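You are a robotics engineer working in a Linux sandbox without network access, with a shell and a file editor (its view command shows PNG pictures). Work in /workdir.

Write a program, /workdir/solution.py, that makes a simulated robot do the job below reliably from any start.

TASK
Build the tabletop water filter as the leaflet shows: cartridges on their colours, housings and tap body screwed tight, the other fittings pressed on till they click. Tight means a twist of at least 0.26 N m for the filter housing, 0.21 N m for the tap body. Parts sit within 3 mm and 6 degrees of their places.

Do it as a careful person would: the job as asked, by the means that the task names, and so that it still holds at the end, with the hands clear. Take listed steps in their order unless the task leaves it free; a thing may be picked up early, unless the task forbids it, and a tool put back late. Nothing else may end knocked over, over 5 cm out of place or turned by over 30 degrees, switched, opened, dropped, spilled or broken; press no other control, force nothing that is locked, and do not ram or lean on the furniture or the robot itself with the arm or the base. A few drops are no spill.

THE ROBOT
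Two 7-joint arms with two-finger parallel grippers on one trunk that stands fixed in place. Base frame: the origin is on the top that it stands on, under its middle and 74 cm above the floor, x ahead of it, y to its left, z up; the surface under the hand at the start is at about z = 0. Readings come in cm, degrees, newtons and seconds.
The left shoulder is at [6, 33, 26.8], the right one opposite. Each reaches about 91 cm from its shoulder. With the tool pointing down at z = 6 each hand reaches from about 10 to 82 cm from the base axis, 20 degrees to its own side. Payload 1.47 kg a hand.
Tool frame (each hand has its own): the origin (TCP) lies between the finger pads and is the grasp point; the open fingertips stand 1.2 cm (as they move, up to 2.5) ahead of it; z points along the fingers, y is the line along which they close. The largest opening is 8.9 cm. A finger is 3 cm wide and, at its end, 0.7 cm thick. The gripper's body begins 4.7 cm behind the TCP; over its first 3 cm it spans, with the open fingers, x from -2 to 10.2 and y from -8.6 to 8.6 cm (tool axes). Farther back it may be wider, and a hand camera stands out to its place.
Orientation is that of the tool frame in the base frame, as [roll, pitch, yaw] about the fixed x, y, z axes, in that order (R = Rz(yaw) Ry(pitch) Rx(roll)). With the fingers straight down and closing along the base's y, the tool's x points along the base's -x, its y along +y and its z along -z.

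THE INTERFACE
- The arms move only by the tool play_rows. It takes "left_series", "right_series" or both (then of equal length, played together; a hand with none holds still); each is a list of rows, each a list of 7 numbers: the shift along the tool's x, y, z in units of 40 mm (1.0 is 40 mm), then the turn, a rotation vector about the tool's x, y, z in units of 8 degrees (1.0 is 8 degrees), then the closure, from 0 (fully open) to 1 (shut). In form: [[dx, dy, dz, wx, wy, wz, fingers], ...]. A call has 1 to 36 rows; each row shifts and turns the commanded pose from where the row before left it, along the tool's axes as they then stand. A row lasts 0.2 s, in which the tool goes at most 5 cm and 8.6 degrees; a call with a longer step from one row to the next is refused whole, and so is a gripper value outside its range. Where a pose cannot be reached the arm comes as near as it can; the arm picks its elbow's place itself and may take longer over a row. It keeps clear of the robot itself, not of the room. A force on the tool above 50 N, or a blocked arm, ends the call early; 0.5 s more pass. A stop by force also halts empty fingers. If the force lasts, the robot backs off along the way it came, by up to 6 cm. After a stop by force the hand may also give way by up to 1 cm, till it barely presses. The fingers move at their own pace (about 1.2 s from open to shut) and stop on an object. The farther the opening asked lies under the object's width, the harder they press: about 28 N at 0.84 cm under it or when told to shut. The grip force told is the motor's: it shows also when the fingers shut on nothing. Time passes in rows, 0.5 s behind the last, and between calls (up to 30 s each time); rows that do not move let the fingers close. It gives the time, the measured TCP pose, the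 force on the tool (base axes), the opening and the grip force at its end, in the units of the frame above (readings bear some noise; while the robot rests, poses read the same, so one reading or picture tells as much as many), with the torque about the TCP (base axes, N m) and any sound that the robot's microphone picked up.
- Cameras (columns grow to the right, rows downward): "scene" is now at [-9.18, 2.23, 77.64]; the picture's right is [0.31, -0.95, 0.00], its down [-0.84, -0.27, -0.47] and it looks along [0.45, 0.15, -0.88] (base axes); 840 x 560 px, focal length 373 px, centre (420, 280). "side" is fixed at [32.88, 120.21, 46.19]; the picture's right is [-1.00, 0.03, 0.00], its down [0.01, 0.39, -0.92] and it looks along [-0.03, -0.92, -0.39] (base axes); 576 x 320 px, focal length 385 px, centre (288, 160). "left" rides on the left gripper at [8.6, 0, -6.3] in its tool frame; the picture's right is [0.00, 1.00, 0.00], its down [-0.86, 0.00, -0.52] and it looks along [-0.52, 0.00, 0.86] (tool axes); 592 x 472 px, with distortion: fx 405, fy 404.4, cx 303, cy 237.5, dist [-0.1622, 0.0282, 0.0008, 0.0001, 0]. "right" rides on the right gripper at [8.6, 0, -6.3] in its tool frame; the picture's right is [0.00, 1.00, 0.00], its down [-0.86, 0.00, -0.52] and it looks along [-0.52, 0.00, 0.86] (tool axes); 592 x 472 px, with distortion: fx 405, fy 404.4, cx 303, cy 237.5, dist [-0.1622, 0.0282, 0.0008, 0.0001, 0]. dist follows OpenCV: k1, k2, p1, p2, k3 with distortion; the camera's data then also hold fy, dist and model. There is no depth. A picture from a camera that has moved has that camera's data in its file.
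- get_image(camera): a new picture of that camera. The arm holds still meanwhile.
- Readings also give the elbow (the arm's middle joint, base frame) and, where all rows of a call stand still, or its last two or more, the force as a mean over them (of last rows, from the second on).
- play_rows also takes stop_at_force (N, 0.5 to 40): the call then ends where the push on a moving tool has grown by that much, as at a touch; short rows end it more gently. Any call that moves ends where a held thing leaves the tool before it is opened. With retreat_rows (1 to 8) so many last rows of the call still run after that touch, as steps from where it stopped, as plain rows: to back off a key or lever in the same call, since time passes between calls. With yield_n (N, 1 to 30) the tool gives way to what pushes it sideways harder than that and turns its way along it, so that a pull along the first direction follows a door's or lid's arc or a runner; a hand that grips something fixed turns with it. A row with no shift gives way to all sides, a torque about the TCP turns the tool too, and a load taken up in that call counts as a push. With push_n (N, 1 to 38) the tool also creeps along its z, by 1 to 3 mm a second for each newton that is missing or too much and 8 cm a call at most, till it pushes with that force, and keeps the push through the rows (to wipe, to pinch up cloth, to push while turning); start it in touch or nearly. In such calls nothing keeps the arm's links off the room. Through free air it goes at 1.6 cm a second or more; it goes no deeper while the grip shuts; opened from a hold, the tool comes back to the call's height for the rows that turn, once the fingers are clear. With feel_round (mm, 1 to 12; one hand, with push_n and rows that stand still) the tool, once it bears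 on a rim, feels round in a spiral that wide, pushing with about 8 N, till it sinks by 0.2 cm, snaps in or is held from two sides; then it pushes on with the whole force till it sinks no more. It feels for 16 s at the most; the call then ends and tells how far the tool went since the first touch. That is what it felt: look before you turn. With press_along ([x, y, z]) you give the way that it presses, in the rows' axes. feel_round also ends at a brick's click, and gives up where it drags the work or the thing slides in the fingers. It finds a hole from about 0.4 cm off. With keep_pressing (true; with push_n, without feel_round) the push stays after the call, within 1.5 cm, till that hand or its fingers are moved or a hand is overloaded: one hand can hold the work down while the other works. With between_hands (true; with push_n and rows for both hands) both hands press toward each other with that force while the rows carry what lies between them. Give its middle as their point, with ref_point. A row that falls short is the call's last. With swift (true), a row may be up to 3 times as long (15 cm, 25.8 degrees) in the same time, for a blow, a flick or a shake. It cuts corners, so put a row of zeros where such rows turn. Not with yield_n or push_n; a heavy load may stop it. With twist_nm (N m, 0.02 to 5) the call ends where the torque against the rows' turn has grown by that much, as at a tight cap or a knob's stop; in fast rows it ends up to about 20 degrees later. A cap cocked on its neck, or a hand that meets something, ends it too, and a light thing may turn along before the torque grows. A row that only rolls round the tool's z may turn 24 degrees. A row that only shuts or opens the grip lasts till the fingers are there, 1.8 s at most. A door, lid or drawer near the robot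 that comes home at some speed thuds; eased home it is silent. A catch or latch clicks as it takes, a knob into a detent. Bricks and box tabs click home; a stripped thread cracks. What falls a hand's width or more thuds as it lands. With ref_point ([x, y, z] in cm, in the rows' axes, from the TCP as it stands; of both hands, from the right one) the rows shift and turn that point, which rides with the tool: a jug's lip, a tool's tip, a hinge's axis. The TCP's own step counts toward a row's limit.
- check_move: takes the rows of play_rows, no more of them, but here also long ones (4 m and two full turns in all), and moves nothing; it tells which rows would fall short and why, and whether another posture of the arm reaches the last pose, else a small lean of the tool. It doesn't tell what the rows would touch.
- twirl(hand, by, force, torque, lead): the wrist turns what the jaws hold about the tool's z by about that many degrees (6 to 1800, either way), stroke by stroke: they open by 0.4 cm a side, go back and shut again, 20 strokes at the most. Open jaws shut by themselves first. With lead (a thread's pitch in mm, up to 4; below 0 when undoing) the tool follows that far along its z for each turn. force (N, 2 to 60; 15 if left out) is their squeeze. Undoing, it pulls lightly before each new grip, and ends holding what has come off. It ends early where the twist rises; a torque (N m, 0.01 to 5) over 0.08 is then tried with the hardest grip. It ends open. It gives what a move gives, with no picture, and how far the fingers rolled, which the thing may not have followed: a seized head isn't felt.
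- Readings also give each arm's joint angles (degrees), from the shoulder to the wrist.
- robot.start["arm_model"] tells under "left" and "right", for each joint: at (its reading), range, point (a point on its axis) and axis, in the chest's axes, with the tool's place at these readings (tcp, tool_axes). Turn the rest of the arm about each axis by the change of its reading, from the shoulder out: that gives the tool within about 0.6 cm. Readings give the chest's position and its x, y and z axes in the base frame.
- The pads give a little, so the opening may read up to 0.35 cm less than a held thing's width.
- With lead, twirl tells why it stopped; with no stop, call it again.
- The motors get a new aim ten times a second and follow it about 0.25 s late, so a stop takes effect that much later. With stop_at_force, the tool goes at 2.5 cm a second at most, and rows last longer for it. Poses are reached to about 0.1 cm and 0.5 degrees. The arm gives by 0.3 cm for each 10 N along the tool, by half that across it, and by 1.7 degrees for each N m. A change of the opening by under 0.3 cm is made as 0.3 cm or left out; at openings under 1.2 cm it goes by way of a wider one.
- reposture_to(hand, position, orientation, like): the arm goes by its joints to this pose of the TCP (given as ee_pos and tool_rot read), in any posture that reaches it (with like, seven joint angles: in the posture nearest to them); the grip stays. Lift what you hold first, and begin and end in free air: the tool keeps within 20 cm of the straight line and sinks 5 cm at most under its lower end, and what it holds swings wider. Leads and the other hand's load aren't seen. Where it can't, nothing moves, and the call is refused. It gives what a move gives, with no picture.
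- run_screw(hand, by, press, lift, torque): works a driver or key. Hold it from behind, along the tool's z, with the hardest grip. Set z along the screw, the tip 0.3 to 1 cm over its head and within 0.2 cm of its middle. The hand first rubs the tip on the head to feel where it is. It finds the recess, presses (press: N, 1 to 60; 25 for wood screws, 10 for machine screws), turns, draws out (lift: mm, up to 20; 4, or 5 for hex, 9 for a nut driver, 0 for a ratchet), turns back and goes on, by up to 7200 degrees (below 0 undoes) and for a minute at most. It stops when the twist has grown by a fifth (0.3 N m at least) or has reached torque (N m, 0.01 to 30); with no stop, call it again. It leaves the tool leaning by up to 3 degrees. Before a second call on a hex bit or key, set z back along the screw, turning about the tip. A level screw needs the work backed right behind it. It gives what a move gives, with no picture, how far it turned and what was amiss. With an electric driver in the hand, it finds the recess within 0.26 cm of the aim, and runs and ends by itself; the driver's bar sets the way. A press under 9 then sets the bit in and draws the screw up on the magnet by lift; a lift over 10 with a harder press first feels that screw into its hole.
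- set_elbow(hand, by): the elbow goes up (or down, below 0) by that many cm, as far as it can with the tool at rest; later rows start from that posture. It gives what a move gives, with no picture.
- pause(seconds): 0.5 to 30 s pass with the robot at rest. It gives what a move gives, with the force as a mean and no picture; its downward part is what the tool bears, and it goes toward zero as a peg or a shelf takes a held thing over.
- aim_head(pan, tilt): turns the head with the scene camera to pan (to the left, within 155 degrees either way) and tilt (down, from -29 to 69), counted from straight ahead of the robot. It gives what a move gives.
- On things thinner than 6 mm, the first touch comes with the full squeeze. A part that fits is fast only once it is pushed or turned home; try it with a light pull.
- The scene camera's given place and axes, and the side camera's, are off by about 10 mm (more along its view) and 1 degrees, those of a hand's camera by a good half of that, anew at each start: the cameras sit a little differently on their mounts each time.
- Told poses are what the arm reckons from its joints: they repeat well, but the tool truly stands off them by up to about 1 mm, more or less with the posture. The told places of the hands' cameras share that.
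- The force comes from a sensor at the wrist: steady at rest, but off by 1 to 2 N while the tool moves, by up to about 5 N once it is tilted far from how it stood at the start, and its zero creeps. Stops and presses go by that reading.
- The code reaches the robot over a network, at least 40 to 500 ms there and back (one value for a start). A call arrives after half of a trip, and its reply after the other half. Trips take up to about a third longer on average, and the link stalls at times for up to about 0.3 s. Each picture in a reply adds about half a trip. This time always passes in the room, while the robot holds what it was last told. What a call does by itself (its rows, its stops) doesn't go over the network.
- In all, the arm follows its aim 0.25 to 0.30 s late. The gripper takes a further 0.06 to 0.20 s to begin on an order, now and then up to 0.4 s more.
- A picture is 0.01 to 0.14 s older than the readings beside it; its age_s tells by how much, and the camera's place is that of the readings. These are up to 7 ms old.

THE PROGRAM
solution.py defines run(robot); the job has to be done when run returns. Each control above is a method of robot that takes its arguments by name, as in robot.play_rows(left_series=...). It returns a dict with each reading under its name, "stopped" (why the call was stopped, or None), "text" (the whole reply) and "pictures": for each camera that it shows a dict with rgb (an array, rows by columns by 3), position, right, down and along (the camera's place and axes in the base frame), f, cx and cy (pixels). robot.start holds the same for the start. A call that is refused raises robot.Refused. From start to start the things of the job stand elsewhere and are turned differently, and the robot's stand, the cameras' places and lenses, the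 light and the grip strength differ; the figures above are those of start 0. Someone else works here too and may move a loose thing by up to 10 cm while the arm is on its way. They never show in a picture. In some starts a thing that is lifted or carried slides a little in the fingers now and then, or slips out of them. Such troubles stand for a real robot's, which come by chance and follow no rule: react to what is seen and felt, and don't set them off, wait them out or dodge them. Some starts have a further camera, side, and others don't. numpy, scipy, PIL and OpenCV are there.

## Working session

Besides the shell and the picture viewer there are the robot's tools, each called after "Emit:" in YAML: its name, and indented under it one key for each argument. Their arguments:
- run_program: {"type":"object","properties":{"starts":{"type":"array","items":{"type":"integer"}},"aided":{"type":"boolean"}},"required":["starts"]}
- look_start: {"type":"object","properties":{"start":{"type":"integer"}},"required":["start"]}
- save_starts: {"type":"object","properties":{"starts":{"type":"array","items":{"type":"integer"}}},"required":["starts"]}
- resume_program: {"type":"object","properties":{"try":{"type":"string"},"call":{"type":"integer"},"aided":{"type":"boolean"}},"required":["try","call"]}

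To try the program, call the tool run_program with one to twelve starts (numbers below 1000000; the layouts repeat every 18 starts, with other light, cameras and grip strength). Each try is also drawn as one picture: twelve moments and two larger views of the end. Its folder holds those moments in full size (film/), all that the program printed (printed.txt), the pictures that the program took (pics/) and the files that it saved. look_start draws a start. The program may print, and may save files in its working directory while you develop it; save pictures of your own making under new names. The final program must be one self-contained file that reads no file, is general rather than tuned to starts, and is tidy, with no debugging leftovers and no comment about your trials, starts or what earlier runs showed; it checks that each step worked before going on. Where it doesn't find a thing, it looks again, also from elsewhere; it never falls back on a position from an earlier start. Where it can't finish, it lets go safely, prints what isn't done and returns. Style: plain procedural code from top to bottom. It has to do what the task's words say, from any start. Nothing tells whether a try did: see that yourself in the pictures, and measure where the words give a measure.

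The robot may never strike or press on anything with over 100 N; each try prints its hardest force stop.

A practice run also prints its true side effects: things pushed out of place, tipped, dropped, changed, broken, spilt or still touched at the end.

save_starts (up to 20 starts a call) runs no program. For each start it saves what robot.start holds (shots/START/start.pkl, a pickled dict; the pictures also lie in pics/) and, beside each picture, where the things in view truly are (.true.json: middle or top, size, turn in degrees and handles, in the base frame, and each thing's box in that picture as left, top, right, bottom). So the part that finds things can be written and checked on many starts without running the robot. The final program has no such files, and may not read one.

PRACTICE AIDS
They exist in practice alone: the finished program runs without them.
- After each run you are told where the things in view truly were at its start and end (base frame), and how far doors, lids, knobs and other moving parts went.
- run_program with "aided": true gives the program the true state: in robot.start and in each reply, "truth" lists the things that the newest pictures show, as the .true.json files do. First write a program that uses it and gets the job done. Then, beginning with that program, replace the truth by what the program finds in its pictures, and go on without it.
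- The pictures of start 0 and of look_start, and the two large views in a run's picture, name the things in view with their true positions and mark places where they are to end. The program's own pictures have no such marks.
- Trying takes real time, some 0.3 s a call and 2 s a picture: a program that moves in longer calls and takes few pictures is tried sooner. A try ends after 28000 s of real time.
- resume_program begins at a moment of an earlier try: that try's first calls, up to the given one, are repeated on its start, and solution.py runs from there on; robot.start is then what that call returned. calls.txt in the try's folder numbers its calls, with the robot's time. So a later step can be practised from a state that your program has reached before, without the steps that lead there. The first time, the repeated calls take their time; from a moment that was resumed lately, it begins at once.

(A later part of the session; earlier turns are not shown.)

```bash
cd /workdir; cat src/10_head.py src/20_arm.py src/30_move.py
```

```text
"""Builds the tabletop water filter as its leaflet shows.

Lengths are in cm and angles in degrees. Poses are 4 x 4 matrices in the robot's base frame.
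"""
import time
from contextlib import suppress
from functools import lru_cache
from itertools import islice, pairwise, product

import cv2
import numpy as np
from scipy.spatial.transform import Rotation

HANDS = ("left", "right")
SIDE = {"left": 1, "right": -1}
OTHER = {"left": "right", "right": "left"}
FULL_OPEN = 8.89
UP = np.array([0.0, 0.0, 1.0])

S = {}  # all that the program knows at the moment


class Trouble(Exception):
    """A step did not work."""


class Moved(Exception):
    """A thing was seen to lie otherwise than was thought."""


class Lost(Exception):
    """A thing is neither in the fingers nor where it was."""


# ---------------------------------------------------------------- poses

def turn(axis, degrees):
    """The pose that turns about an axis through the origin."""
    x, y, z = np.asarray(axis, float) / np.linalg.norm(axis)
    k = np.array([[0, -z, y], [z, 0, -x], [-y, x, 0]])
    pose = np.eye(4)
    pose[:3, :3] += np.sin(np.radians(degrees)) * k + (1 - np.cos(np.radians(degrees))) * k @ k
    return pose


def shift(x, y, z):
    pose = np.eye(4)
    pose[:3, 3] = x, y, z
    return pose


def placed(x, y, z, yaw=0.0):
    return shift(x, y, z) @ turn(UP, yaw)


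def raised(pose, height):
    return shift(0, 0, height) @ pose


def inverse(pose):
    back = np.eye(4)
    back[:3, :3] = pose[:3, :3].T
    back[:3, 3] = -pose[:3, :3].T @ pose[:3, 3]
    return back


def carry(pose, points):
    return points @ pose[:3, :3].T + pose[:3, 3]


def nudged(pose, change):
    """The pose shifted by change[:3] and turned by the rotation vector change[3:], in its own axes."""
    step = shift(*change[:3])
    step[:3, :3] = cv2.Rodrigues(np.radians(np.asarray(change[3:], float)))[0]
    return pose @ step


def turn_vector(matrix):
    return np.degrees(cv2.Rodrigues(np.ascontiguousarray(matrix[:3, :3]))[0].ravel())


def wrap(degrees):
    return (degrees + 180) % 360 - 180


def bearing(vector):
    return np.degrees(np.arctan2(vector[1], vector[0]))


def heading(degrees):
    return np.array([np.cos(np.radians(degrees)), np.sin(np.radians(degrees)), 0.0])


def pointing_down(point, yaw, tilt=0.0):
    """A tool pose with the camera's side toward yaw; tilt lifts that side."""
    return placed(*point, yaw) @ turn((0, 1, 0), -tilt) @ np.diag([1.0, -1.0, -1.0, 1.0])


# ---------------------------------------------------------------- the robot's shape

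def read_pose(hand):
    pose = shift(*S["reading"][hand + "_ee_pos"])
    pose[:3, :3] = Rotation.from_euler("xyz", S["reading"][hand + "_tool_rot"], degrees=True).as_matrix()
    return pose


def tool(hand):
    """The tool's pose: by the newest picture if nothing has moved since, or else as read."""
    return S["fine"][hand] if hand in S["fine"] else read_pose(hand)


def joints(hand):
    return np.array(S["reading"][hand + "_joint angles"], float)


def opening(hand):
    return S["reading"][hand + "_opening"]


def felt(hand):
    """The force and the torque on the tool, beyond what was read when it was last tared."""
    return np.r_[S["reading"][hand + "_contact_force"], S["reading"][hand + "_torque"]] - S[hand]["zero"]


def tare(hand):
    S[hand]["zero"] = S[hand]["zero"] + felt(hand)


def fingertip(width):
    """How far the fingertips stand ahead of the TCP at this opening."""
    return np.sqrt(5.5 ** 2 - (width / 2 - 0.9) ** 2) - 3.0


def learn_arms(start):
    for hand in HANDS:
        model = start["arm_model"][hand]
        chest = np.array(start["chest position"], float)
        axes = np.array(model["axis"], float)
        axes /= np.linalg.norm(axes, axis=1)[:, None]
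        rest = shift(*(model["tcp"] + chest))
        rest[:3, :3] = Rotation.from_matrix(np.array(model["tool_axes"]).T).as_matrix()
        cross = np.array([[[0, -z, y], [z, 0, -x], [-y, x, 0]] for x, y, z in axes])
        S[hand] = {"at": np.array(model["at"]), "range": np.array(model["range"]), "rest": rest,
                   "points": np.array(model["point"]) + chest, "axes": axes, "cross": cross,
                   "grip": FULL_OPEN, "load": None, "zero": np.zeros(6), "mount": MOUNT, "bias": np.eye(4),
                   "finger margin": 90, "white": np.array([1.03, 1, 0.96], np.float32)}
    S["margin"] = MARGINS[0]
    choose_park(PARKS[0])


def forward(hand, angles):
    """The tool's pose and each joint's point and axis at these joint angles."""
    arm = S[hand]
    change = np.radians(angles - arm["at"])[:, None, None]
    turns = np.eye(3) + np.sin(change) * arm["cross"] + (1 - np.cos(change)) * (arm["cross"] @ arm["cross"])
    steps = np.zeros((7, 4, 4))
    steps[:, :3, :3], steps[:, 3, 3] = turns, 1
    steps[:, :3, 3] = arm["points"] - np.einsum("nij,nj->ni", turns, arm["points"])
    for k in range(1, 7):
        steps[k] = steps[k - 1] @ steps[k]
    points = np.einsum("nij,nj->ni", steps[:, :3, :3], arm["points"]) + steps[:, :3, 3]
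    return steps[6] @ arm["rest"], points, np.einsum("nij,nj->ni", steps[:, :3, :3], arm["axes"])


def solve(hand, angles, goal, rounds=6):
    """The joint angles nearest to the given ones that reach the goal, or None."""
    for _ in range(rounds):
        pose, points, axes = forward(hand, angles)
        miss = np.r_[(goal[:3, 3] - pose[:3, 3]) / 30, np.radians(turn_vector(goal @ inverse(pose)))]
        size = np.linalg.norm(miss)
        if size < 0.004:
            return angles
        arms = (pose[:3, 3] - points) / 30
        sweep = axes[:, [1, 2, 0]] * arms[:, [2, 0, 1]] - axes[:, [2, 0, 1]] * arms[:, [1, 2, 0]]
        jacobian = np.hstack([sweep, axes])
        step = jacobian @ np.linalg.solve(jacobian.T @ jacobian + 5e-4 * np.eye(6), miss)
        angles = angles + np.degrees(step * min(1, 0.5 / np.abs(step).max()))
    return None


def joint_margin(hand, angles):
    low, high = S[hand]["range"].T
    return min((angles - low).min(), (high - angles).min())


def arm_balls(hand, angles):
    """Balls (x, y, z, radius) that hold the arm: 9 for column and shoulder, 7 to the elbow, 9 to the flange."""
    pose, points, axes = forward(hand, angles)
    shoulder, elbow, wrist = points[1], points[3], points[4]
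    upper = (points[2] - shoulder) / np.linalg.norm(points[2] - shoulder)
    fore = axes[4] * np.sign(axes[4] @ (wrist - elbow))
    bulge = -SIDE[hand] * axes[1]
    balls = [(shoulder - UP * 24.8, 6.0), (shoulder - UP * 19, 5.0), (shoulder - UP * 14, 5.0),
             (shoulder - UP * 9, 5.3), (shoulder - UP * 3, 5.5), (shoulder, 5.8),
             (shoulder + 7 * bulge, 6.0), (shoulder + 8 * bulge + 7 * upper, 5.5),
             (shoulder + 6 * bulge + 13 * upper, 5.5)]
    balls += [(shoulder + k * upper, 5.5) for k in (12, 18, 24)]
    balls += [(elbow + k * axes[3], 5.5) for k in (-5, 0, 5)] + [(wrist - 30 * fore, 5.5)]
    balls += [(wrist - k * fore, 5.0) for k in (24, 18, 12, 6, 0)]
    balls += [((wrist + pose[:3, 3] - 24.7 * pose[:3, 2]) / 2, 5.0)]
    balls += [(pose[:3, 3] - k * pose[:3, 2], 4.4) for k in (25, 20, 15)]
    return pose, np.array([[*centre, radius] for centre, radius in balls])


MARGINS = (2.2, 0, -3)  # extra room from the arms: by choice, at need, and to get out of a tight spot
MAST = np.array([[0, 0, 2, 6.8], [0, 0, 6, 6.5], [0, 0, 10, 6.0], [5, 0, 10.5, 3.5]]
                + [[-0.15 * k, 0, 11 + k, 3.5] for k in range(5, 66, 5)], float)


@lru_cache(maxsize=200)
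def gripper_points(width):
    """Points on the gripper's skin in the tool frame: those of the fingers, and those of the rest."""
    tip, half = fingertip(width), width / 2
    fingers = [(x, side * (half + out), tip - back)
               for back, thick in ((0, 0.7), (0.8, 1.45), (1.7, 1.45), (2.6, 1.45), (3.5, 1.45), (4.4, 1.45))
               for x in (-1.5, -0.75, 0, 0.75, 1.5) for out in (0, thick) for side in (-1, 1)]
    swing = np.radians(54.15) - np.arcsin((half - 0.9) / 5.5)
    heel, knee = np.array([half + 1.45, tip - 4.4]), np.array([3.5 + 5.3 * np.cos(swing), 5.3 * np.sin(swing) - 8.95])
    rest = [(x, side * y, z) for part in np.linspace(1 / 6, 1, 6) for y, z in [heel + part * (knee - heel)]
            for x in np.array([-1, 0, 1]) * (1.5 if part < 0.7 else 0.9) for side in (-1, 1)]
    rest += [(x, y, -5.0) for x in (-1.8, 0, 1.8) for y in np.linspace(-5.2, 5.2, 7)]
    for z, wide, long in ((-7.7, 2.4, 5.4), (-9.5, 3.3, 5.2), (-12, 3.9, 4.6)):
        rest += [(wide * np.cos(a), long * np.sin(a), z) for a in np.radians(np.arange(0, 360, 22.5))]
    rest += [(x, y, z) for x, z in ((6.9, -5.9), (9.0, -4.65), (10.3, -6.7), (8.2, -8.0), (-5.5, -10.5), (-5.5, -14.5))
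             for y in (-1.4, 0, 1.4)]
    rest += [(x, 0, z) for x, z in ((6.5, -9.5), (5.0, -11.0))]
    return np.array(fingers, float), np.array(rest, float)


def hand_points(width, load=None):
    return np.vstack(gripper_points(width) + (() if load is None else (load,)))


def standing_balls(hand, angles):
    """Balls round an arm that stands still, with its gripper."""
    pose, balls = arm_balls(hand, angles)
    spots = np.array([(0, 0, -9, 5), (0, 5, -5, 4), (0, -5, -5, 4), (0, 4, 0, 2.5), (0, -4, 0, 2.5), (9, 0, -7, 3)], float)
    return np.vstack([balls, np.c_[carry(pose, spots[:, :3]), spots[:, 3]]]) + (0, 0, 0, S["margin"])


def self_gap(hand, angles, points, others):
    """The least distance of the arm and the given tool points from the rest of the robot, and the arm's balls."""
    pose, balls = arm_balls(hand, angles)
    skin = carry(pose, points)
    fixed = np.vstack([others, balls[:12] + (0, 0, 0, 0.7 * S["margin"])])
    gap = (np.linalg.norm(skin[:, None] - fixed[:, :3], axis=2) - fixed[:, 3]).min()
    for moving, still in ((balls[9:], others), (balls[19:], balls[:9])):
        apart = np.linalg.norm(moving[:, None, :3] - still[:, :3], axis=2) - moving[:, 3:] - still[:, 3]
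        gap = min(gap, apart.min())
    return gap, balls


# ---------------------------------------------------------------- moving

CELL, MAP_CORNER, MAP_SHAPE = 0.25, np.array([-60.0, -120.0]), (640, 960)
TRAVEL_HEIGHT = 12.5  # what travels stays above every loose thing
ROLL_LIMIT = 165  # of the last joint
PARKS = (115, 160)  # bearings at which an idle arm's shoulder bulges away from the middle of the table


def cells(points):
    index = ((points[..., :2] - MAP_CORNER) / CELL).astype(int)
    return np.clip(index[..., 0], 0, MAP_SHAPE[0] - 1), np.clip(index[..., 1], 0, MAP_SHAPE[1] - 1)


def widened(heights, margin):
    size = 2 * int(round(margin / CELL)) + 1
    return cv2.dilate(heights, cv2.getStructuringElement(cv2.MORPH_ELLIPSE, (size, size)))


def headroom(heights, points):
    """How far the points stay above the height map at the least (over the last axis of a stack)."""
    return (points[..., 2] - heights[cells(points)]).min(axis=-1)


def polar(hand, pose):
    """A pose as bearing and distance from the shoulder, height, lean (two numbers) and yaw, both from the bearing."""
    offset = pose[:3, 3] - S[hand]["points"][1]
    local = turn(UP, -bearing(offset)) @ pose
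    lean = np.cross(-UP, local[:3, 2])
    angle = np.degrees(np.arctan2(np.linalg.norm(lean), -local[2, 2]))
    lean *= angle / max(np.linalg.norm(lean), 1e-9)
    yaw = bearing((nudged(np.eye(4), np.r_[0, 0, 0, -lean]) @ local)[:3, 0])
    return np.array([bearing(offset), np.hypot(*offset[:2]), pose[2, 3], lean[0], lean[1], yaw])


def from_polar(hand, values):
    around, distance, height, lean_x, lean_y, yaw = values
    x, y, _ = S[hand]["points"][1] + distance * heading(around)
    return nudged(placed(x, y, height, around), (0, 0, 0, lean_x, lean_y, 0)) @ pointing_down((0, 0, 0), yaw)


def rows_apart(start, goal, step=4.9):
    return max(np.linalg.norm((goal - start)[:3, 3]) / step, np.linalg.norm(turn_vector(inverse(start) @ goal)) / 8.4)


def line(start, goal, step=4.9):
    """Poses on the straight way to the goal, a row apart."""
    way, rotation = goal[:3, 3] - start[:3, 3], turn_vector(inverse(start) @ goal)
    count = int(rows_apart(start, goal, step)) + 1
    return [shift(*(way * k / count)) @ nudged(start, np.r_[0, 0, 0, rotation * k / count])
            for k in range(1, count + 1)]


def through(start, corners):
    """Poses on the straight ways from corner to corner, a row apart."""
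    poses = [start]
    for corner in corners:
        if np.abs(corner - poses[-1]).max() > 1e-3:
            poses += line(poses[-1], corner)
    return poses[1:]


def roll_sense(hand):
    """1 where the last joint turns the tool about its z, -1 where against it."""
    return np.sign(S[hand]["axes"][6] @ S[hand]["rest"][:3, 2])


def lean(pose):
    return np.degrees(np.arccos(np.clip(-pose[2, 2], -1, 1)))


def posture(hand, pose):
    """The joint angles that put the tool at the pose with the elbow up, or None."""
    angles, place = np.array([0, 0, 0, 100.0, 0, 80, 0]), polar(hand, pose)
    if place[1] > 84:
        return None
    home = polar(hand, forward(hand, angles)[0])
    angles[0] = np.sign(S[hand]["axes"][0][2]) * wrap(place[0] - home[0])
    angles[6] = roll_sense(hand) * home[5]
    for part in (0.5, 1):
        angles = solve(hand, angles, from_polar(hand, [place[0], *(home + part * (place - home))[1:5], 0]), 12)
        if angles is None:
            return None
    angles[6] = wrap(angles[6] + turn_vector(inverse(forward(hand, angles)[0]) @ pose)[2] * roll_sense(hand))
    return angles if abs(angles[6]) < ROLL_LIMIT else None


def is_clear(hand, angles, points, others, room):
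    """Whether the arm keeps off its joints' ends, the rest of the robot and the room."""
    if angles is None or joint_margin(hand, angles) < 6:
        return False
    apart, balls = self_gap(hand, angles, points[::3], others)
    return apart > 1 + min(S["margin"], 0) and headroom(room["widest"], balls[12:, :3] - balls[12:, 3:] * UP) > 0.5


def follow(hand, angles, poses, points, others, room):
    """The joint angles after rows through the poses, or None where the arm cannot go or would touch something."""
    for pose in poses:
        angles = None if angles is None else solve(hand, angles, pose)
        if not is_clear(hand, angles, points, others, room):
            return None
    return angles


def rest_of_robot(hand):
    return np.vstack([MAST, standing_balls(OTHER[hand], joints(OTHER[hand]))])


def lacking_height(pose, points, room, floor):
    """How far the tool has to be raised to be above the floor and well above all that is under it."""
    skin = carry(pose, points)
    return max(2.2 - headroom(room["wide"], skin), floor - skin[:, 2].min())


def exits(pose, points, room, extra):
    """The ways from a pose to the height of travel, as corners: straight up, or first back along a leaning tool."""
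    up = raised(pose, max(1.5 - headroom(room["roomy"], carry(pose, points)), 0))
    back = line(up, up @ shift(0, 0, -11), 1)
    free = lean(pose) > 10 and all(headroom(room["roomy"], carry(spot, points)) > 0.5 for spot in back)
    return [way + [raised(way[-1], max(lacking_height(way[-1], points, room, TRAVEL_HEIGHT) + extra, 0))]
            for way in [[pose], [pose, up, back[-1]]][:1 + free]]


def sweep(stops, step):
    """Joint angles on the even way from stop to stop, at most step apart."""
    return [angles for first, last in pairwise(stops)
            for angles in np.linspace(first, last, int(np.abs((last - first) * (1, 1, 1, 1, 1, 1, 0.4)).max() / step) + 2)[1:]]


def route(hand, start, angles, goal, points, room, others):
    """A free way to the goal: poses up, stops in joint angles, poses down, and the angles at its end; or None."""
    if np.linalg.norm((goal - start)[:2, 3]) < 6 and np.linalg.norm(turn_vector(inverse(start) @ goal)) < 35:
        level = line(raised(start, max(goal[2, 3] - start[2, 3], 0)), raised(goal, max(start[2, 3] - goal[2, 3], 0)), 1)
        lift = max(0.8 - min(headroom(room["near"], carry(pose, points)) for pose in level), 0)
        poses = through(start, [raised(start, level[0][2, 3] + lift - start[2, 3]), raised(level[-1], lift), goal])
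        end = follow(hand, angles, poses, points, others, room)
        if end is not None:
            return poses, [], [], end
    for extra in (0.5, 5, 12):
        for out, into in product(exits(start, points, room, extra), exits(goal, points, room, extra)):
            up, down = through(start, out), through(into[-1], into[::-1])
            first, last = follow(hand, angles, up, points, others, room), posture(hand, into[-1])
            end = follow(hand, last, down, points, others, room)
            if first is None or end is None:
                continue
            for stops in ([first, last], [first, np.r_[first[0], last[1:]], last], [first, np.r_[last[0], first[1:]], last]):
                if all(lacking_height(forward(hand, angles)[0], points, room, TRAVEL_HEIGHT) < 0.7
                       and is_clear(hand, angles, points, others, room) for angles in sweep(stops, 6)):
                    return up, stops, down, end
    return None


def command(name, **arguments):
    """Calls one of the robot's controls and keeps its readings."""
    try:
        S["reading"], S["fine"] = getattr(S["robot"], name)(**arguments), {}
    except S["robot"].Refused as refusal:
        raise Trouble("a move was refused: %s" % refusal) from None
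    S["heard"] += str(S["reading"].get("heard") or "")
    if "left the tool" in (S["reading"].get("stopped") or ""):
        raise Lost("it has slipped out of the fingers")
    return S["reading"]


def rows_through(start, poses, width):
    rows = []
    for pose in poses:
        step = inverse(start) @ pose
        closure = np.clip(1 - width / FULL_OPEN, 0, 1)
        rows.append([float(value) for value in (*step[:3, 3] / 4, *turn_vector(step) / 8, closure)])
        start = pose
    return rows


def play(hand, poses, **options):
    """Takes the tool through the poses; returns why it stopped early, or None."""
    for first in range(0, len(poses), 34):
        part = poses[first:first + 34]
        part = line(tool(hand), part[0], 4.98) + part[1:]
        reply = command("play_rows", **{hand + "_series": rows_through(tool(hand), part, S[hand]["grip"])}, **options)
        if reply["stopped"]:
            return reply["stopped"]
    return None


def go(hand, poses):
    stopped = poses and play(hand, poses + poses[-1:])
    if stopped or poses and np.linalg.norm(tool(hand)[:3, 3] - poses[-1][:3, 3]) > 0.6:
        raise Trouble("the %s hand did not get there: %s" % (hand, stopped))


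def swing(hand, angles, pose):
    """Takes the arm by its joints to the pose, in the posture nearest to the angles."""
    rotation = Rotation.from_matrix(pose[:3, :3]).as_euler("xyz", degrees=True)
    if command("reposture_to", hand=hand, position=pose[:3, 3].tolist(), orientation=rotation.tolist(),
               like=angles.tolist())["stopped"]:
        raise Trouble("the %s arm was stopped" % hand)


def tool_points(hand):
    return hand_points(max(S[hand]["grip"], opening(hand)), S[hand]["load"])


def free_way(hand, goal, margins=MARGINS):
    """A route from where the arm is, with the first of the margins that allows one."""
    for S["margin"] in margins:
        way = route(hand, tool(hand), joints(hand), goal, tool_points(hand), S["room"], rest_of_robot(hand))
        if way:
            return way
    return None


def park_pose(hand):
    return from_polar(hand, [SIDE[hand] * S["park"], 42, 44, 0, 0, 0])


def choose_park(around):
    S["park"] = around
    for hand in HANDS:
        S[hand]["parked"] = posture(hand, park_pose(hand))


def travel(hand, goal, detour=True):
    """Takes the tool to the goal through free air: in rows if the posture stays good that way, or else by joints."""
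    way = free_way(hand, goal)
    if way is None and detour:
        park(hand)
        way = free_way(hand, goal)
    if way is None:
        raise Trouble("no free way for the %s hand" % hand)
    up, stops, down, end = way
    corners = [tool(hand)] + up
    for pose, beyond in pairwise(forward(hand, angles)[0] for angles in sweep(stops, 1)):
        corners += [pose] if rows_apart(corners[-1], beyond) > 1 else []
    poses = through(tool(hand), corners + [forward(hand, last)[0] for last in stops[-1:]] + down)
    by_rows = follow(hand, joints(hand), poses, tool_points(hand), rest_of_robot(hand), S["room"])
    if not stops or by_rows is not None and np.abs(by_rows - end).max() < 20:
        return go(hand, poses)
    go(hand, up)
    for angles in sweep(stops, 80):
        swing(hand, angles, forward(hand, angles)[0])
    go(hand, down)


def park(hand):
    """Takes the arm out of the way."""
    if np.linalg.norm(tool(hand)[:3, 3] - park_pose(hand)[:3, 3]) > 2:
        travel(hand, park_pose(hand), False)
```

```bash
cd /workdir; cat src/40_shapes.py src/65_room.py src/75_survey.py
```

```text
# ---------------------------------------------------------------- the shapes of things
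# A solid is (colour, corner points, core line); a shape is a set of convex solids.

def rod(colour, start, end, radius, end_radius=None, sides=36):
    start, end = np.array(start, float), np.array(end, float)
    axis = (end - start) / np.linalg.norm(end - start)
    across = np.cross(axis, (0, 1, 0) if abs(axis[1]) < 0.9 else (1, 0, 0))
    across /= np.linalg.norm(across)
    angles = np.arange(sides)[:, None] * 2 * np.pi / sides
    circle = np.cos(angles) * across + np.sin(angles) * np.cross(axis, across)
    return colour, np.vstack([start + radius * circle, end + (end_radius or radius) * circle]), (start, end)


def lathe(*sections, at=(0, 0)):
    """Upright round solids, each given as (colour, bottom, top, radius[, radius at the top])."""
    return [rod(colour, (*at, bottom), (*at, top), *radii) for colour, bottom, top, *radii in sections]


def block(colour, low, high):
    corners = np.array([(x, y, z) for x in (low[0], high[0]) for y in (low[1], high[1]) for z in (low[2], high[2])], float)
    middle, half = corners.mean(axis=0), np.ptp(corners, axis=0) / 2
    along = np.where(half == half.max(), half - np.median(half), 0)
    return colour, corners, (middle - along, middle + along)


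def hoop(colour, inner, outer, bottom, top, at=(0, 0), count=12):
    solids = []
    for k in range(count):
        rays = np.array([heading(360 * (k + part) / count) for part in np.linspace(0, 1, 4)])
        corners = np.vstack([rays * radius + (*at, z) for radius in (inner, outer) for z in (bottom, top)])
        solids.append((colour, corners, (corners[0], corners[3])))
    return solids


def frame(colour, length, width, wall, bottom, top, at=(0, 0)):
    (x, y), a, b = at, length / 2, width / 2
    return ([block(colour, (x - a, y + k, bottom), (x + a, y + k + wall, top)) for k in (-b, b - wall)]
            + [block(colour, (x + k, y - b, bottom), (x + k + wall, y + b, top)) for k in (-a, a - wall)])


def beneath(solid, depth):
    """The solid, to be drawn before whatever stands on it."""
    return solid[0], solid[1], (np.array([0.0, 0.0, -depth]), np.array([0.0, 0.0, -depth - 1]))


def shape(solids):
    points = np.vstack([solid[1] for solid in solids])
    ends = np.cumsum([len(solid[1]) for solid in solids])
    middle = (points.min(axis=0) + points.max(axis=0)) / 2
    return {"points": points, "spans": list(zip(np.r_[0, ends[:-1]], ends)), "middle": middle,
            "colours": [solid[0] for solid in solids], "cores": np.array([solid[2] for solid in solids], float),
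            "radius": np.linalg.norm(points - middle, axis=1).max()}


def cartridge_shape(colour, pleats):
    return shape(lathe(("hole", -0.01, 0, 0.65), (colour, 0, 1.4, 1.9), (pleats, 1.4, 7.6, 1.8),
                       (colour, 7.6, 9.2, 1.9), ("hole", 9.2, 9.21, 0.65)))


def elbow_shape(colour):
    return shape(lathe(("hole", -0.01, 0, 0.55), (colour, 0, 3.1, 0.9), (colour, 3.1, 3.4, 0.9, 0.65))
                 + [rod(colour, (0, -0.6, 2.5), (0, -1.9, 2.5), 0.7), rod("white", (0, -1.9, 2.5), (0, -2.2, 2.5), 0.6)])


def spout_shape():
    bend = [(3.35 - 3.35 * np.cos(a), 0, 6.85 + 3.35 * np.sin(a)) for a in np.radians(np.arange(0, 181, 15))]
    path = [(0, 0, 2.6)] + bend + [(6.7, 0, 6.15)]
    return shape(lathe(("chrome", 0, 2.2, 0.95), ("chrome", 2.2, 2.6, 0.95, 0.6))
                 + [rod("chrome", a, b, 0.6, sides=16) for a, b in zip(path, path[1:])]
                 + lathe(("black", 5.1, 6.15, 0.65), at=(6.7, 0)))


TOP, DECK = 3.8, 3.75  # heights of the base's marks and of its deck
SOCKETS = {"yellow": (-11.9, 3.3), "black": (-3.4, 3.3), "green": (5.1, 3.3)}
STUBS = {"red": (-13.9, -4.2), "orange": (-9.4, -4.2), "grey": (-4.4, -4.2), "blue": (0.6, -4.2), "pink": (12.93, 3.3)}
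STUD, WELL_FRAME = (5.6, -4.2), (12.3, -4.02)
PEGS = [(4.0, 8.45), (-9.0, 8.55), (-9.0, -0.4), (-9.55, -8.4), (-4.05, -8.4)]  # on the right tray; the first bears the spout


def base_marks():
    solids = []
    for colour, at in STUBS.items():
        solids += [beneath(lathe((colour, TOP, TOP + 0.02, 1.19), at=at)[0], 100)]
        solids += lathe(("white", TOP, TOP + 1.2, 0.5), ("white", TOP + 1.2, TOP + 1.32, 0.5, 0.4), at=at)
    for colour, (x, y) in SOCKETS.items():
        solids += [beneath(block(colour, (x - 2.98, -0.94, TOP), (x + 2.98, 0.14, TOP + 0.02)), 100),
                   beneath(lathe((colour, TOP, TOP + 0.05, 2.1), at=(x, y))[0], 100)]
        solids += hoop("white", 2.1, 2.34, TOP, TOP + 1.3, (x, y))
        solids += lathe((colour, TOP, TOP + 2.15, 0.6), (colour, TOP + 2.15, TOP + 2.35, 0.6, 0.4), at=(x, y))
    return (solids + lathe(("yellow", TOP, TOP + 1.55, 0.58), at=STUD)
            + frame("deck", 7.4, 6.4, 0.3, TOP, TOP + 0.5, WELL_FRAME))


def tray_shape(fittings):
    corners = np.array([(*(heading(a)[:2] * 1.3 + np.sign(heading(a)[:2]) * 11.35), z)
                        for a in np.arange(5, 360, 10) for z in (0, 0.5)])
    rim = [beneath(solid, 100) for solid in frame("tray", 25.1, 25.1, 0.4, 0.5, 0.8)]
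    return shape([beneath(("tray", corners, None), 200)] + rim + fittings)


def finger_shape(width):
    tip, solids = fingertip(width) - 0.2, []
    for side in (-1, 1):
        for colour, back, thick, ahead in (("finger", 3.8, 0.72, 0), ("deck", 7.0, 1.1, 0.9), ("deck", 9.0, 3.5, 4.5)):
            inner, outer = sorted((side * width / 2, side * (width / 2 + thick)))
            solids.append(block(colour, (-1.45, inner, tip - back), (1.45, outer, tip - ahead)))
    return shape(solids)


SHAPES = {
    "base": shape([beneath(block("deck", (-16.4, -7.7, 0), (16.6, 7.3, DECK)), 200)] + base_marks()),
    "marks": shape(base_marks()),
    "socket": shape(lathe(("white", 0.4, 1.35, 2.3))),
    "ring tray": tray_shape([block("tray", (-11.8, y - 0.25, 0.5), (11.8, y + 0.25, 1.2)) for y in (-10.05, -7.65)]),
    "peg tray": tray_shape([block("tray", (6.45, y - 0.25, 0.5), (11.05, y + 0.25, 1.2)) for y in (-9.7, -8.1)]
                           + lathe(("grey", 0.5, 5.55, 0.69), at=(10.7, 8.55))
                           + [lathe(("grey", 0.5, 1.55, 0.48), at=at)[0] for at in PEGS]),
    "ring": shape(hoop("red", 2.49, 2.8, 0, 0.42, count=24)),
    "yellow cartridge": cartridge_shape("yellow", "pleats"),
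    "black cartridge": cartridge_shape("black", "black"),
    "green cartridge": cartridge_shape("green", "pleats"),
    "housing": shape(lathe(("blue", 0, 1.35, 2.78), ("clear", 1.35, 7.3, 2.7), ("blue", 7.3, 9.65, 2.8),
                           ("blue", 9.65, 10.2, 2.8, 2.1))),
    "drip well": shape(frame("grey", 6.6, 5.6, 0.3, 0, 1.7) + frame("rim", 6.55, 5.55, 0.25, 1.7, 1.78)
                       + [beneath(block("grey", (-3.3, -2.8, 0), (3.3, 2.8, 0.2)), 50)]),
    "tap washer": shape(lathe(("black", 0, 0.6, 1.9), ("hole", 0.6, 0.61, 0.68))),
    "mineral cartridge": shape(lathe(("hole", -0.01, 0, 0.52), ("pink", 0, 2.4, 1.6), ("white", 2.4, 6.4, 1.61),
                                     ("pink", 6.4, 7.8, 1.6), ("pink", 7.8, 8.4, 1.6, 1.07))),
    "drip grid": shape([beneath(block("black", (-2.9, -2.4, 0), (2.9, 2.4, 1.2)), 50)]
                       + lathe(("black", 1.2, 2.55, 0.65), ("rim", 2.55, 2.56, 0.6), at=(2.1, 0))
                       + [beneath(block("hole", (x - 0.15, -2.0, 1.19), (x + 0.15, 2.0, 1.2)), 25)
                          for x in np.arange(-2.35, 2.4, 0.67)]),
    "tap body": shape(lathe(("hole", -0.01, 0, 0.7), ("chrome", 0, 4.6, 1.4), ("chrome", 4.6, 5.0, 1.4, 1.0),
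                            ("yellow", 5.0, 6.3, 0.5))),
    "flow knob": shape(lathe(("hole", -0.01, 0, 0.52), ("blue", 0, 2.0, 1.4), ("blue", 2.0, 2.2, 1.4, 1.15))),
    "gauge": shape(lathe(("hole", -0.01, 0, 0.52), ("yellow", 0, 1.8, 0.88), ("chrome", 1.8, 3.38, 2.0),
                         ("white", 3.38, 3.4, 1.88))),
    "orange elbow": elbow_shape("orange"),
    "red elbow": elbow_shape("red"),
    "spout": spout_shape(),
}

# ---------------------------------------------------------------- the room

GROUND = np.stack([*np.meshgrid(*(MAP_CORNER[k] + CELL * (np.arange(0, MAP_SHAPE[k], 2) + 1) for k in (0, 1)), indexing="ij"),
                   np.zeros((MAP_SHAPE[0] // 2, MAP_SHAPE[1] // 2))], axis=-1)  # the table's plane, every half cm
TRAYS = ("ring tray", "peg tray")
FEET = ((0, 0), (6, 33), (6, -33))


def ground_share(views, colour):
    """For each spot of GROUND: the chance that one of the views shows this colour there."""
    share = np.zeros(GROUND.shape[:2], np.float32)
    for view in views:
        seen = before(view, np.eye(4))
        pixels = project(view, seen, GROUND)
        shown = pick(open_part(view), pixels) & (carry(seen, GROUND)[..., 2] > 5)
        share = np.maximum(share, shown * pick(share_map(view, colour), pixels / 2))
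    return share


def best_match(values, inside, around, allowed):
    """The spot of GROUND, and its score, where values are high within one pattern and low within the other."""
    score = cv2.filter2D(values, -1, (inside / inside.sum() - around / around.sum()).astype(np.float32))
    score[~allowed] = -1
    return score.max(), GROUND[np.unravel_index(score.argmax(), score.shape)]


def learn_room(views, base):
    """Finds the table, the leaflet and the trays."""
    wood, grey = ground_share(views, "wood"), ground_share(views, "tray")
    x, y = GROUND[..., 0], GROUND[..., 1]
    _, labels, stats, _ = cv2.connectedComponentsWithStats(
        cv2.morphologyEx((wood > 0.7).astype(np.uint8), cv2.MORPH_OPEN, np.ones((5, 5), np.uint8)))
    top = labels == 1 + stats[1:, cv2.CC_STAT_AREA].argmax()
    rows, columns = np.flatnonzero(top.sum(axis=1) > 100), np.flatnonzero(top.sum(axis=0) > 40)
    near, far, right, left = x[rows[0], 0], x[rows[-1], 0], y[0, columns[0]], y[0, columns[-1]]
    table = (x > near) & (x < far) & (y > right) & (y < left)

    u, v = np.meshgrid(np.arange(-25, 25.1, 0.5), np.arange(-25, 25.1, 0.5), indexing="ij")
    foot = (u > 0) & (u < 16) & (np.abs(v) < 21)
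    _, (front, centre, _) = best_match(1 - wood, foot, (u > -2) & (u < 16) & (np.abs(v) < 23) & ~foot, table & (x > 40))
    leaflet = (x > front - 0.3) & (np.abs(y - centre) < 21.4)
    heights = np.where(leaflet, np.clip(0.6 + 1.45 * (x - front), 0, 29), 0)
    heights[(y > left + 10) | (y < right - 10)] = 15
    heights[x > max(far, front + 19) + 2] = 200
    feet = np.min([np.hypot(x - a, y - b) for a, b in FEET], axis=0) < 6.5
    heights[feet] = 1.5
    S["furniture"] = cv2.resize(heights.astype(np.float32), MAP_SHAPE[::-1], interpolation=cv2.INTER_NEAREST)
    S["table"], S["bare"] = table & ~leaflet & ~feet, top & table

    for kind, side in zip(TRAYS, (1, -1)):
        finds = []
        for yaw in range(-20, 21, 4):
            (cos, sin, _), allowed = heading(yaw), table & (side * (y - base[1, 3]) > 15)
            size = np.maximum(np.abs(cos * u + sin * v), np.abs(cos * v - sin * u))
            score, spot = best_match(grey - wood, size < 12.6, (size > 12.7) & (size < 14.5), allowed)
            finds.append((score, placed(*spot, yaw - 90)))
        pose = settle(kind, max(finds, key=lambda find: find[0])[1], views, [], (12, 8, 4, 2), 0.01, 0.01)[0]
        S["things"].append({"kind": kind, "pose": pose})


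def on_ground(mask, point):
    row, column = cells(point)
    return mask[row // 2, column // 2]


def stamp(heights, form, pose):
    """Raises the height map to hold a thing."""
    points = carry(pose, form["points"])
    spots = ((points[:, 1::-1] - MAP_CORNER[::-1]) / CELL - 0.5)
    low = np.clip(spots.min(axis=0).astype(int) - 1, 0, None)
    window = heights[low[1]:int(spots[:, 1].max()) + 3, low[0]:int(spots[:, 0].max()) + 3]
    layers = []
    for first, last in form["spans"]:
        z = points[first:last, 2]
        levels = np.linspace(z.min(), z.max(), 2 if upright(pose) else 9)
        layers += [(top, spots[first:last][z >= bottom] - low) for bottom, top in zip(levels, levels[1:])]
    patch = np.zeros(window.shape, np.float32)
    for top, corners in sorted(layers, key=lambda layer: layer[0]):
        cv2.fillConvexPoly(patch, cv2.convexHull(np.round(corners * 16).astype(np.int32)), float(top), shift=4)
    np.maximum(window, patch, out=window)


def height_map(things):
    heights = S["furniture"].copy()
    for thing in things:
        stamp(heights, SHAPES[thing["kind"]], thing["pose"])
    return heights


def map_room(things):
    """The height map of the room with these things in it, as it is and with wider and wider margins."""
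    heights = height_map(things)
    wide = widened(heights, 2)
    return {"exact": heights, "tight": widened(heights, 0.25), "near": widened(heights, 0.5),
            "roomy": widened(heights, 1.0), "wide": wide, "widest": widened(wide, 3)}


def others_than(thing):
    return [other for other in S["things"] if other is not thing]


def supports(kind, point):
    """The heights at which a thing may rest above a point."""
    heights = [0.0]
    for thing in S["things"]:
        x, y, _ = np.abs(carry(inverse(thing["pose"]), point))
        if thing["kind"] in TRAYS and max(x, y) < 12.6:
            heights = [0.5, 1.2] if kind in ("ring", "tap washer") else [0.5]
        if thing["kind"] == "base" and x < 16.5 and y < 7.5:
            return [DECK]
    return heights


def at_rest(kind, pose):
    """A fitted pose made level, and set down on what is under it, where it is nearly so."""
    centre = middle(SHAPES[kind], pose)
    if abs(pose[2, 2]) > np.cos(np.radians(4)):
        level = turn(UP, bearing(pose[:3, 0])) @ turn((1, 0, 0), 0 if upright(pose) else 180)
    elif abs(pose[2, 2]) < 0.07 and kind in ROUND:
        level = turn(UP, bearing(pose[:3, 2])) @ turn((0, 1, 0), 90)
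    else:
        level = pose
    pose = shift(*(centre - middle(SHAPES[kind], level))) @ level
    sink = min((lowest(kind, pose) - height for height in supports(kind, centre)), key=abs)
    return raised(pose, -sink) if abs(sink) < 0.45 else pose

# ---------------------------------------------------------------- taking stock

COUNTS = {kind: 3 if kind in ("ring", "housing") else 1 for kind in LOOKS if kind != "base"}
FAIR = 0.36  # the least quality of a fit that counts as having found a thing


def lookout(hand, around, distance=40, height=40, tilt=18):
    return from_polar(hand, [SIDE[hand] * around, distance, height, 0, 0, 0]) @ turn((0, 1, 0), tilt)


def spout_on_peg(views):
    """The quality and pose of the spout where it stands on its tray."""
    tray = next(thing for thing in S["things"] if thing["kind"] == "peg tray")
    pose, quality, _ = settle("spout", tray["pose"] @ shift(*PEGS[0], 0.5), views, [], (12, 8, 4, 2), 0.01)
    return 1.2 * quality, pose


def find_missing(views, fallen):
    """Looks in the views for the things whose places are not known; returns the kinds that are still missing."""
    for kind, count in COUNTS.items():
        lacking = count - sum(thing["kind"] == kind for thing in S["things"])
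        if lacking:
            finds = [spout_on_peg(views)] if kind == "spout" else []
            for table in (LOOKS, FALLEN)[:1 + fallen] if fallen or kind != "spout" else ():
                finds += search(kind, table[kind], views, S["things"], lacking, fallen) if kind in table else []
            note("finds", kind, [(quality, middle(SHAPES[kind], pose), pose[2, 2]) for quality, pose in finds]) if fallen else None
            S["things"] += [{"kind": kind, "pose": at_rest(kind, pose)}
                            for quality, pose in best_apart(SHAPES[kind], finds)[:lacking] if quality > FAIR]
    return [kind for kind, count in COUNTS.items() if sum(thing["kind"] == kind for thing in S["things"]) < count]


def survey():
    """Looks over the table, calibrates both hand cameras on the base, and finds the things."""
    x = GROUND[..., 0].astype(np.float32)
    S["table"] = (x > -10) & (x < 75)
    S["furniture"] = cv2.resize(np.where(x > 74, 200, np.clip((x - 45) * 1.45, 0, 29)), MAP_SHAPE[::-1])
    S["room"] = map_room([])
    for hand, around in (("right", 110), ("left", -55), ("left", 0), ("left", 55), ("left", 110),
                         ("right", -55), ("right", 0), ("right", 55)):
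        travel(hand, lookout(hand, around))
        look(hand)
    finds = search("base", LOOKS["base"], S["views"], [])
    if not finds:
        raise Trouble("the filter's base was not found")
    base = finds[0][1]
    for hand in ("right", "left"):
        for yaw in (-110, 0, 110):
            travel(hand, pointing_down((*base[:2, 3], 21), bearing(base[:3, 3] - S[hand]["points"][1]) + yaw))
            look(hand)
        base, quality = calibrate(hand, [view for view in S["views"] if view["hand"] == hand], base)
        travel(hand, lookout(hand, 50, 50, 40, 8))
        look(hand)
        park(hand)
    for view in S["views"]:
        view.pop("shares", None)
    S["base"] = {"kind": "base", "pose": base}
    S["things"] = [S["base"]]
    learn_room(S["views"], base)
    find_missing(S["views"], False)


def look_from(places):
    """Takes a picture from each (hand, pose) that can be reached."""
    views = []
    for hand, pose in places:
        park(OTHER[hand])
        S[hand]["grip"] = FULL_OPEN
        if free_way(hand, pose, MARGINS[:1]):
            travel(hand, pose)
            views.append(look(hand))
    return views


def over(hand, point, yaw):
    """A place from which the hand's camera looks down on a point; yaw counts from the arm's own direction."""
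    place = polar(hand, pointing_down(point + 4 * heading(bearing(point - S[hand]["points"][1]) + yaw), 0))
    return hand, from_polar(hand, [place[0], np.clip(place[1], 30, 62), 25, 0, 0, yaw])


def seek(kind, hand=None, point=None):
    """Looks for a missing thing: round the point where it was last, then all over the table from two heights."""
    S["searches"] += 1
    S["room"], views = map_room(S["things"]), []
    rounds = [[(who, lookout(who, around, distance, height, tilt)) for who in HANDS for around in arounds]
              for arounds, distance, height, tilt in (((-40, 0, 40, 80), 48, 30, 10), ((-70, -20, 20, 60, 120), 32, 28, 0))]
    if hand:
        rounds = [[over(hand, point, yaw) for yaw in (-50, 50)],
                  [over(hand, point + 10 * heading(yaw), yaw - 120) for yaw in (0, 120, 240)]] + rounds
    for places in rounds:
        views += look_from(places)
        if kind not in find_missing(views, True):
            return
```

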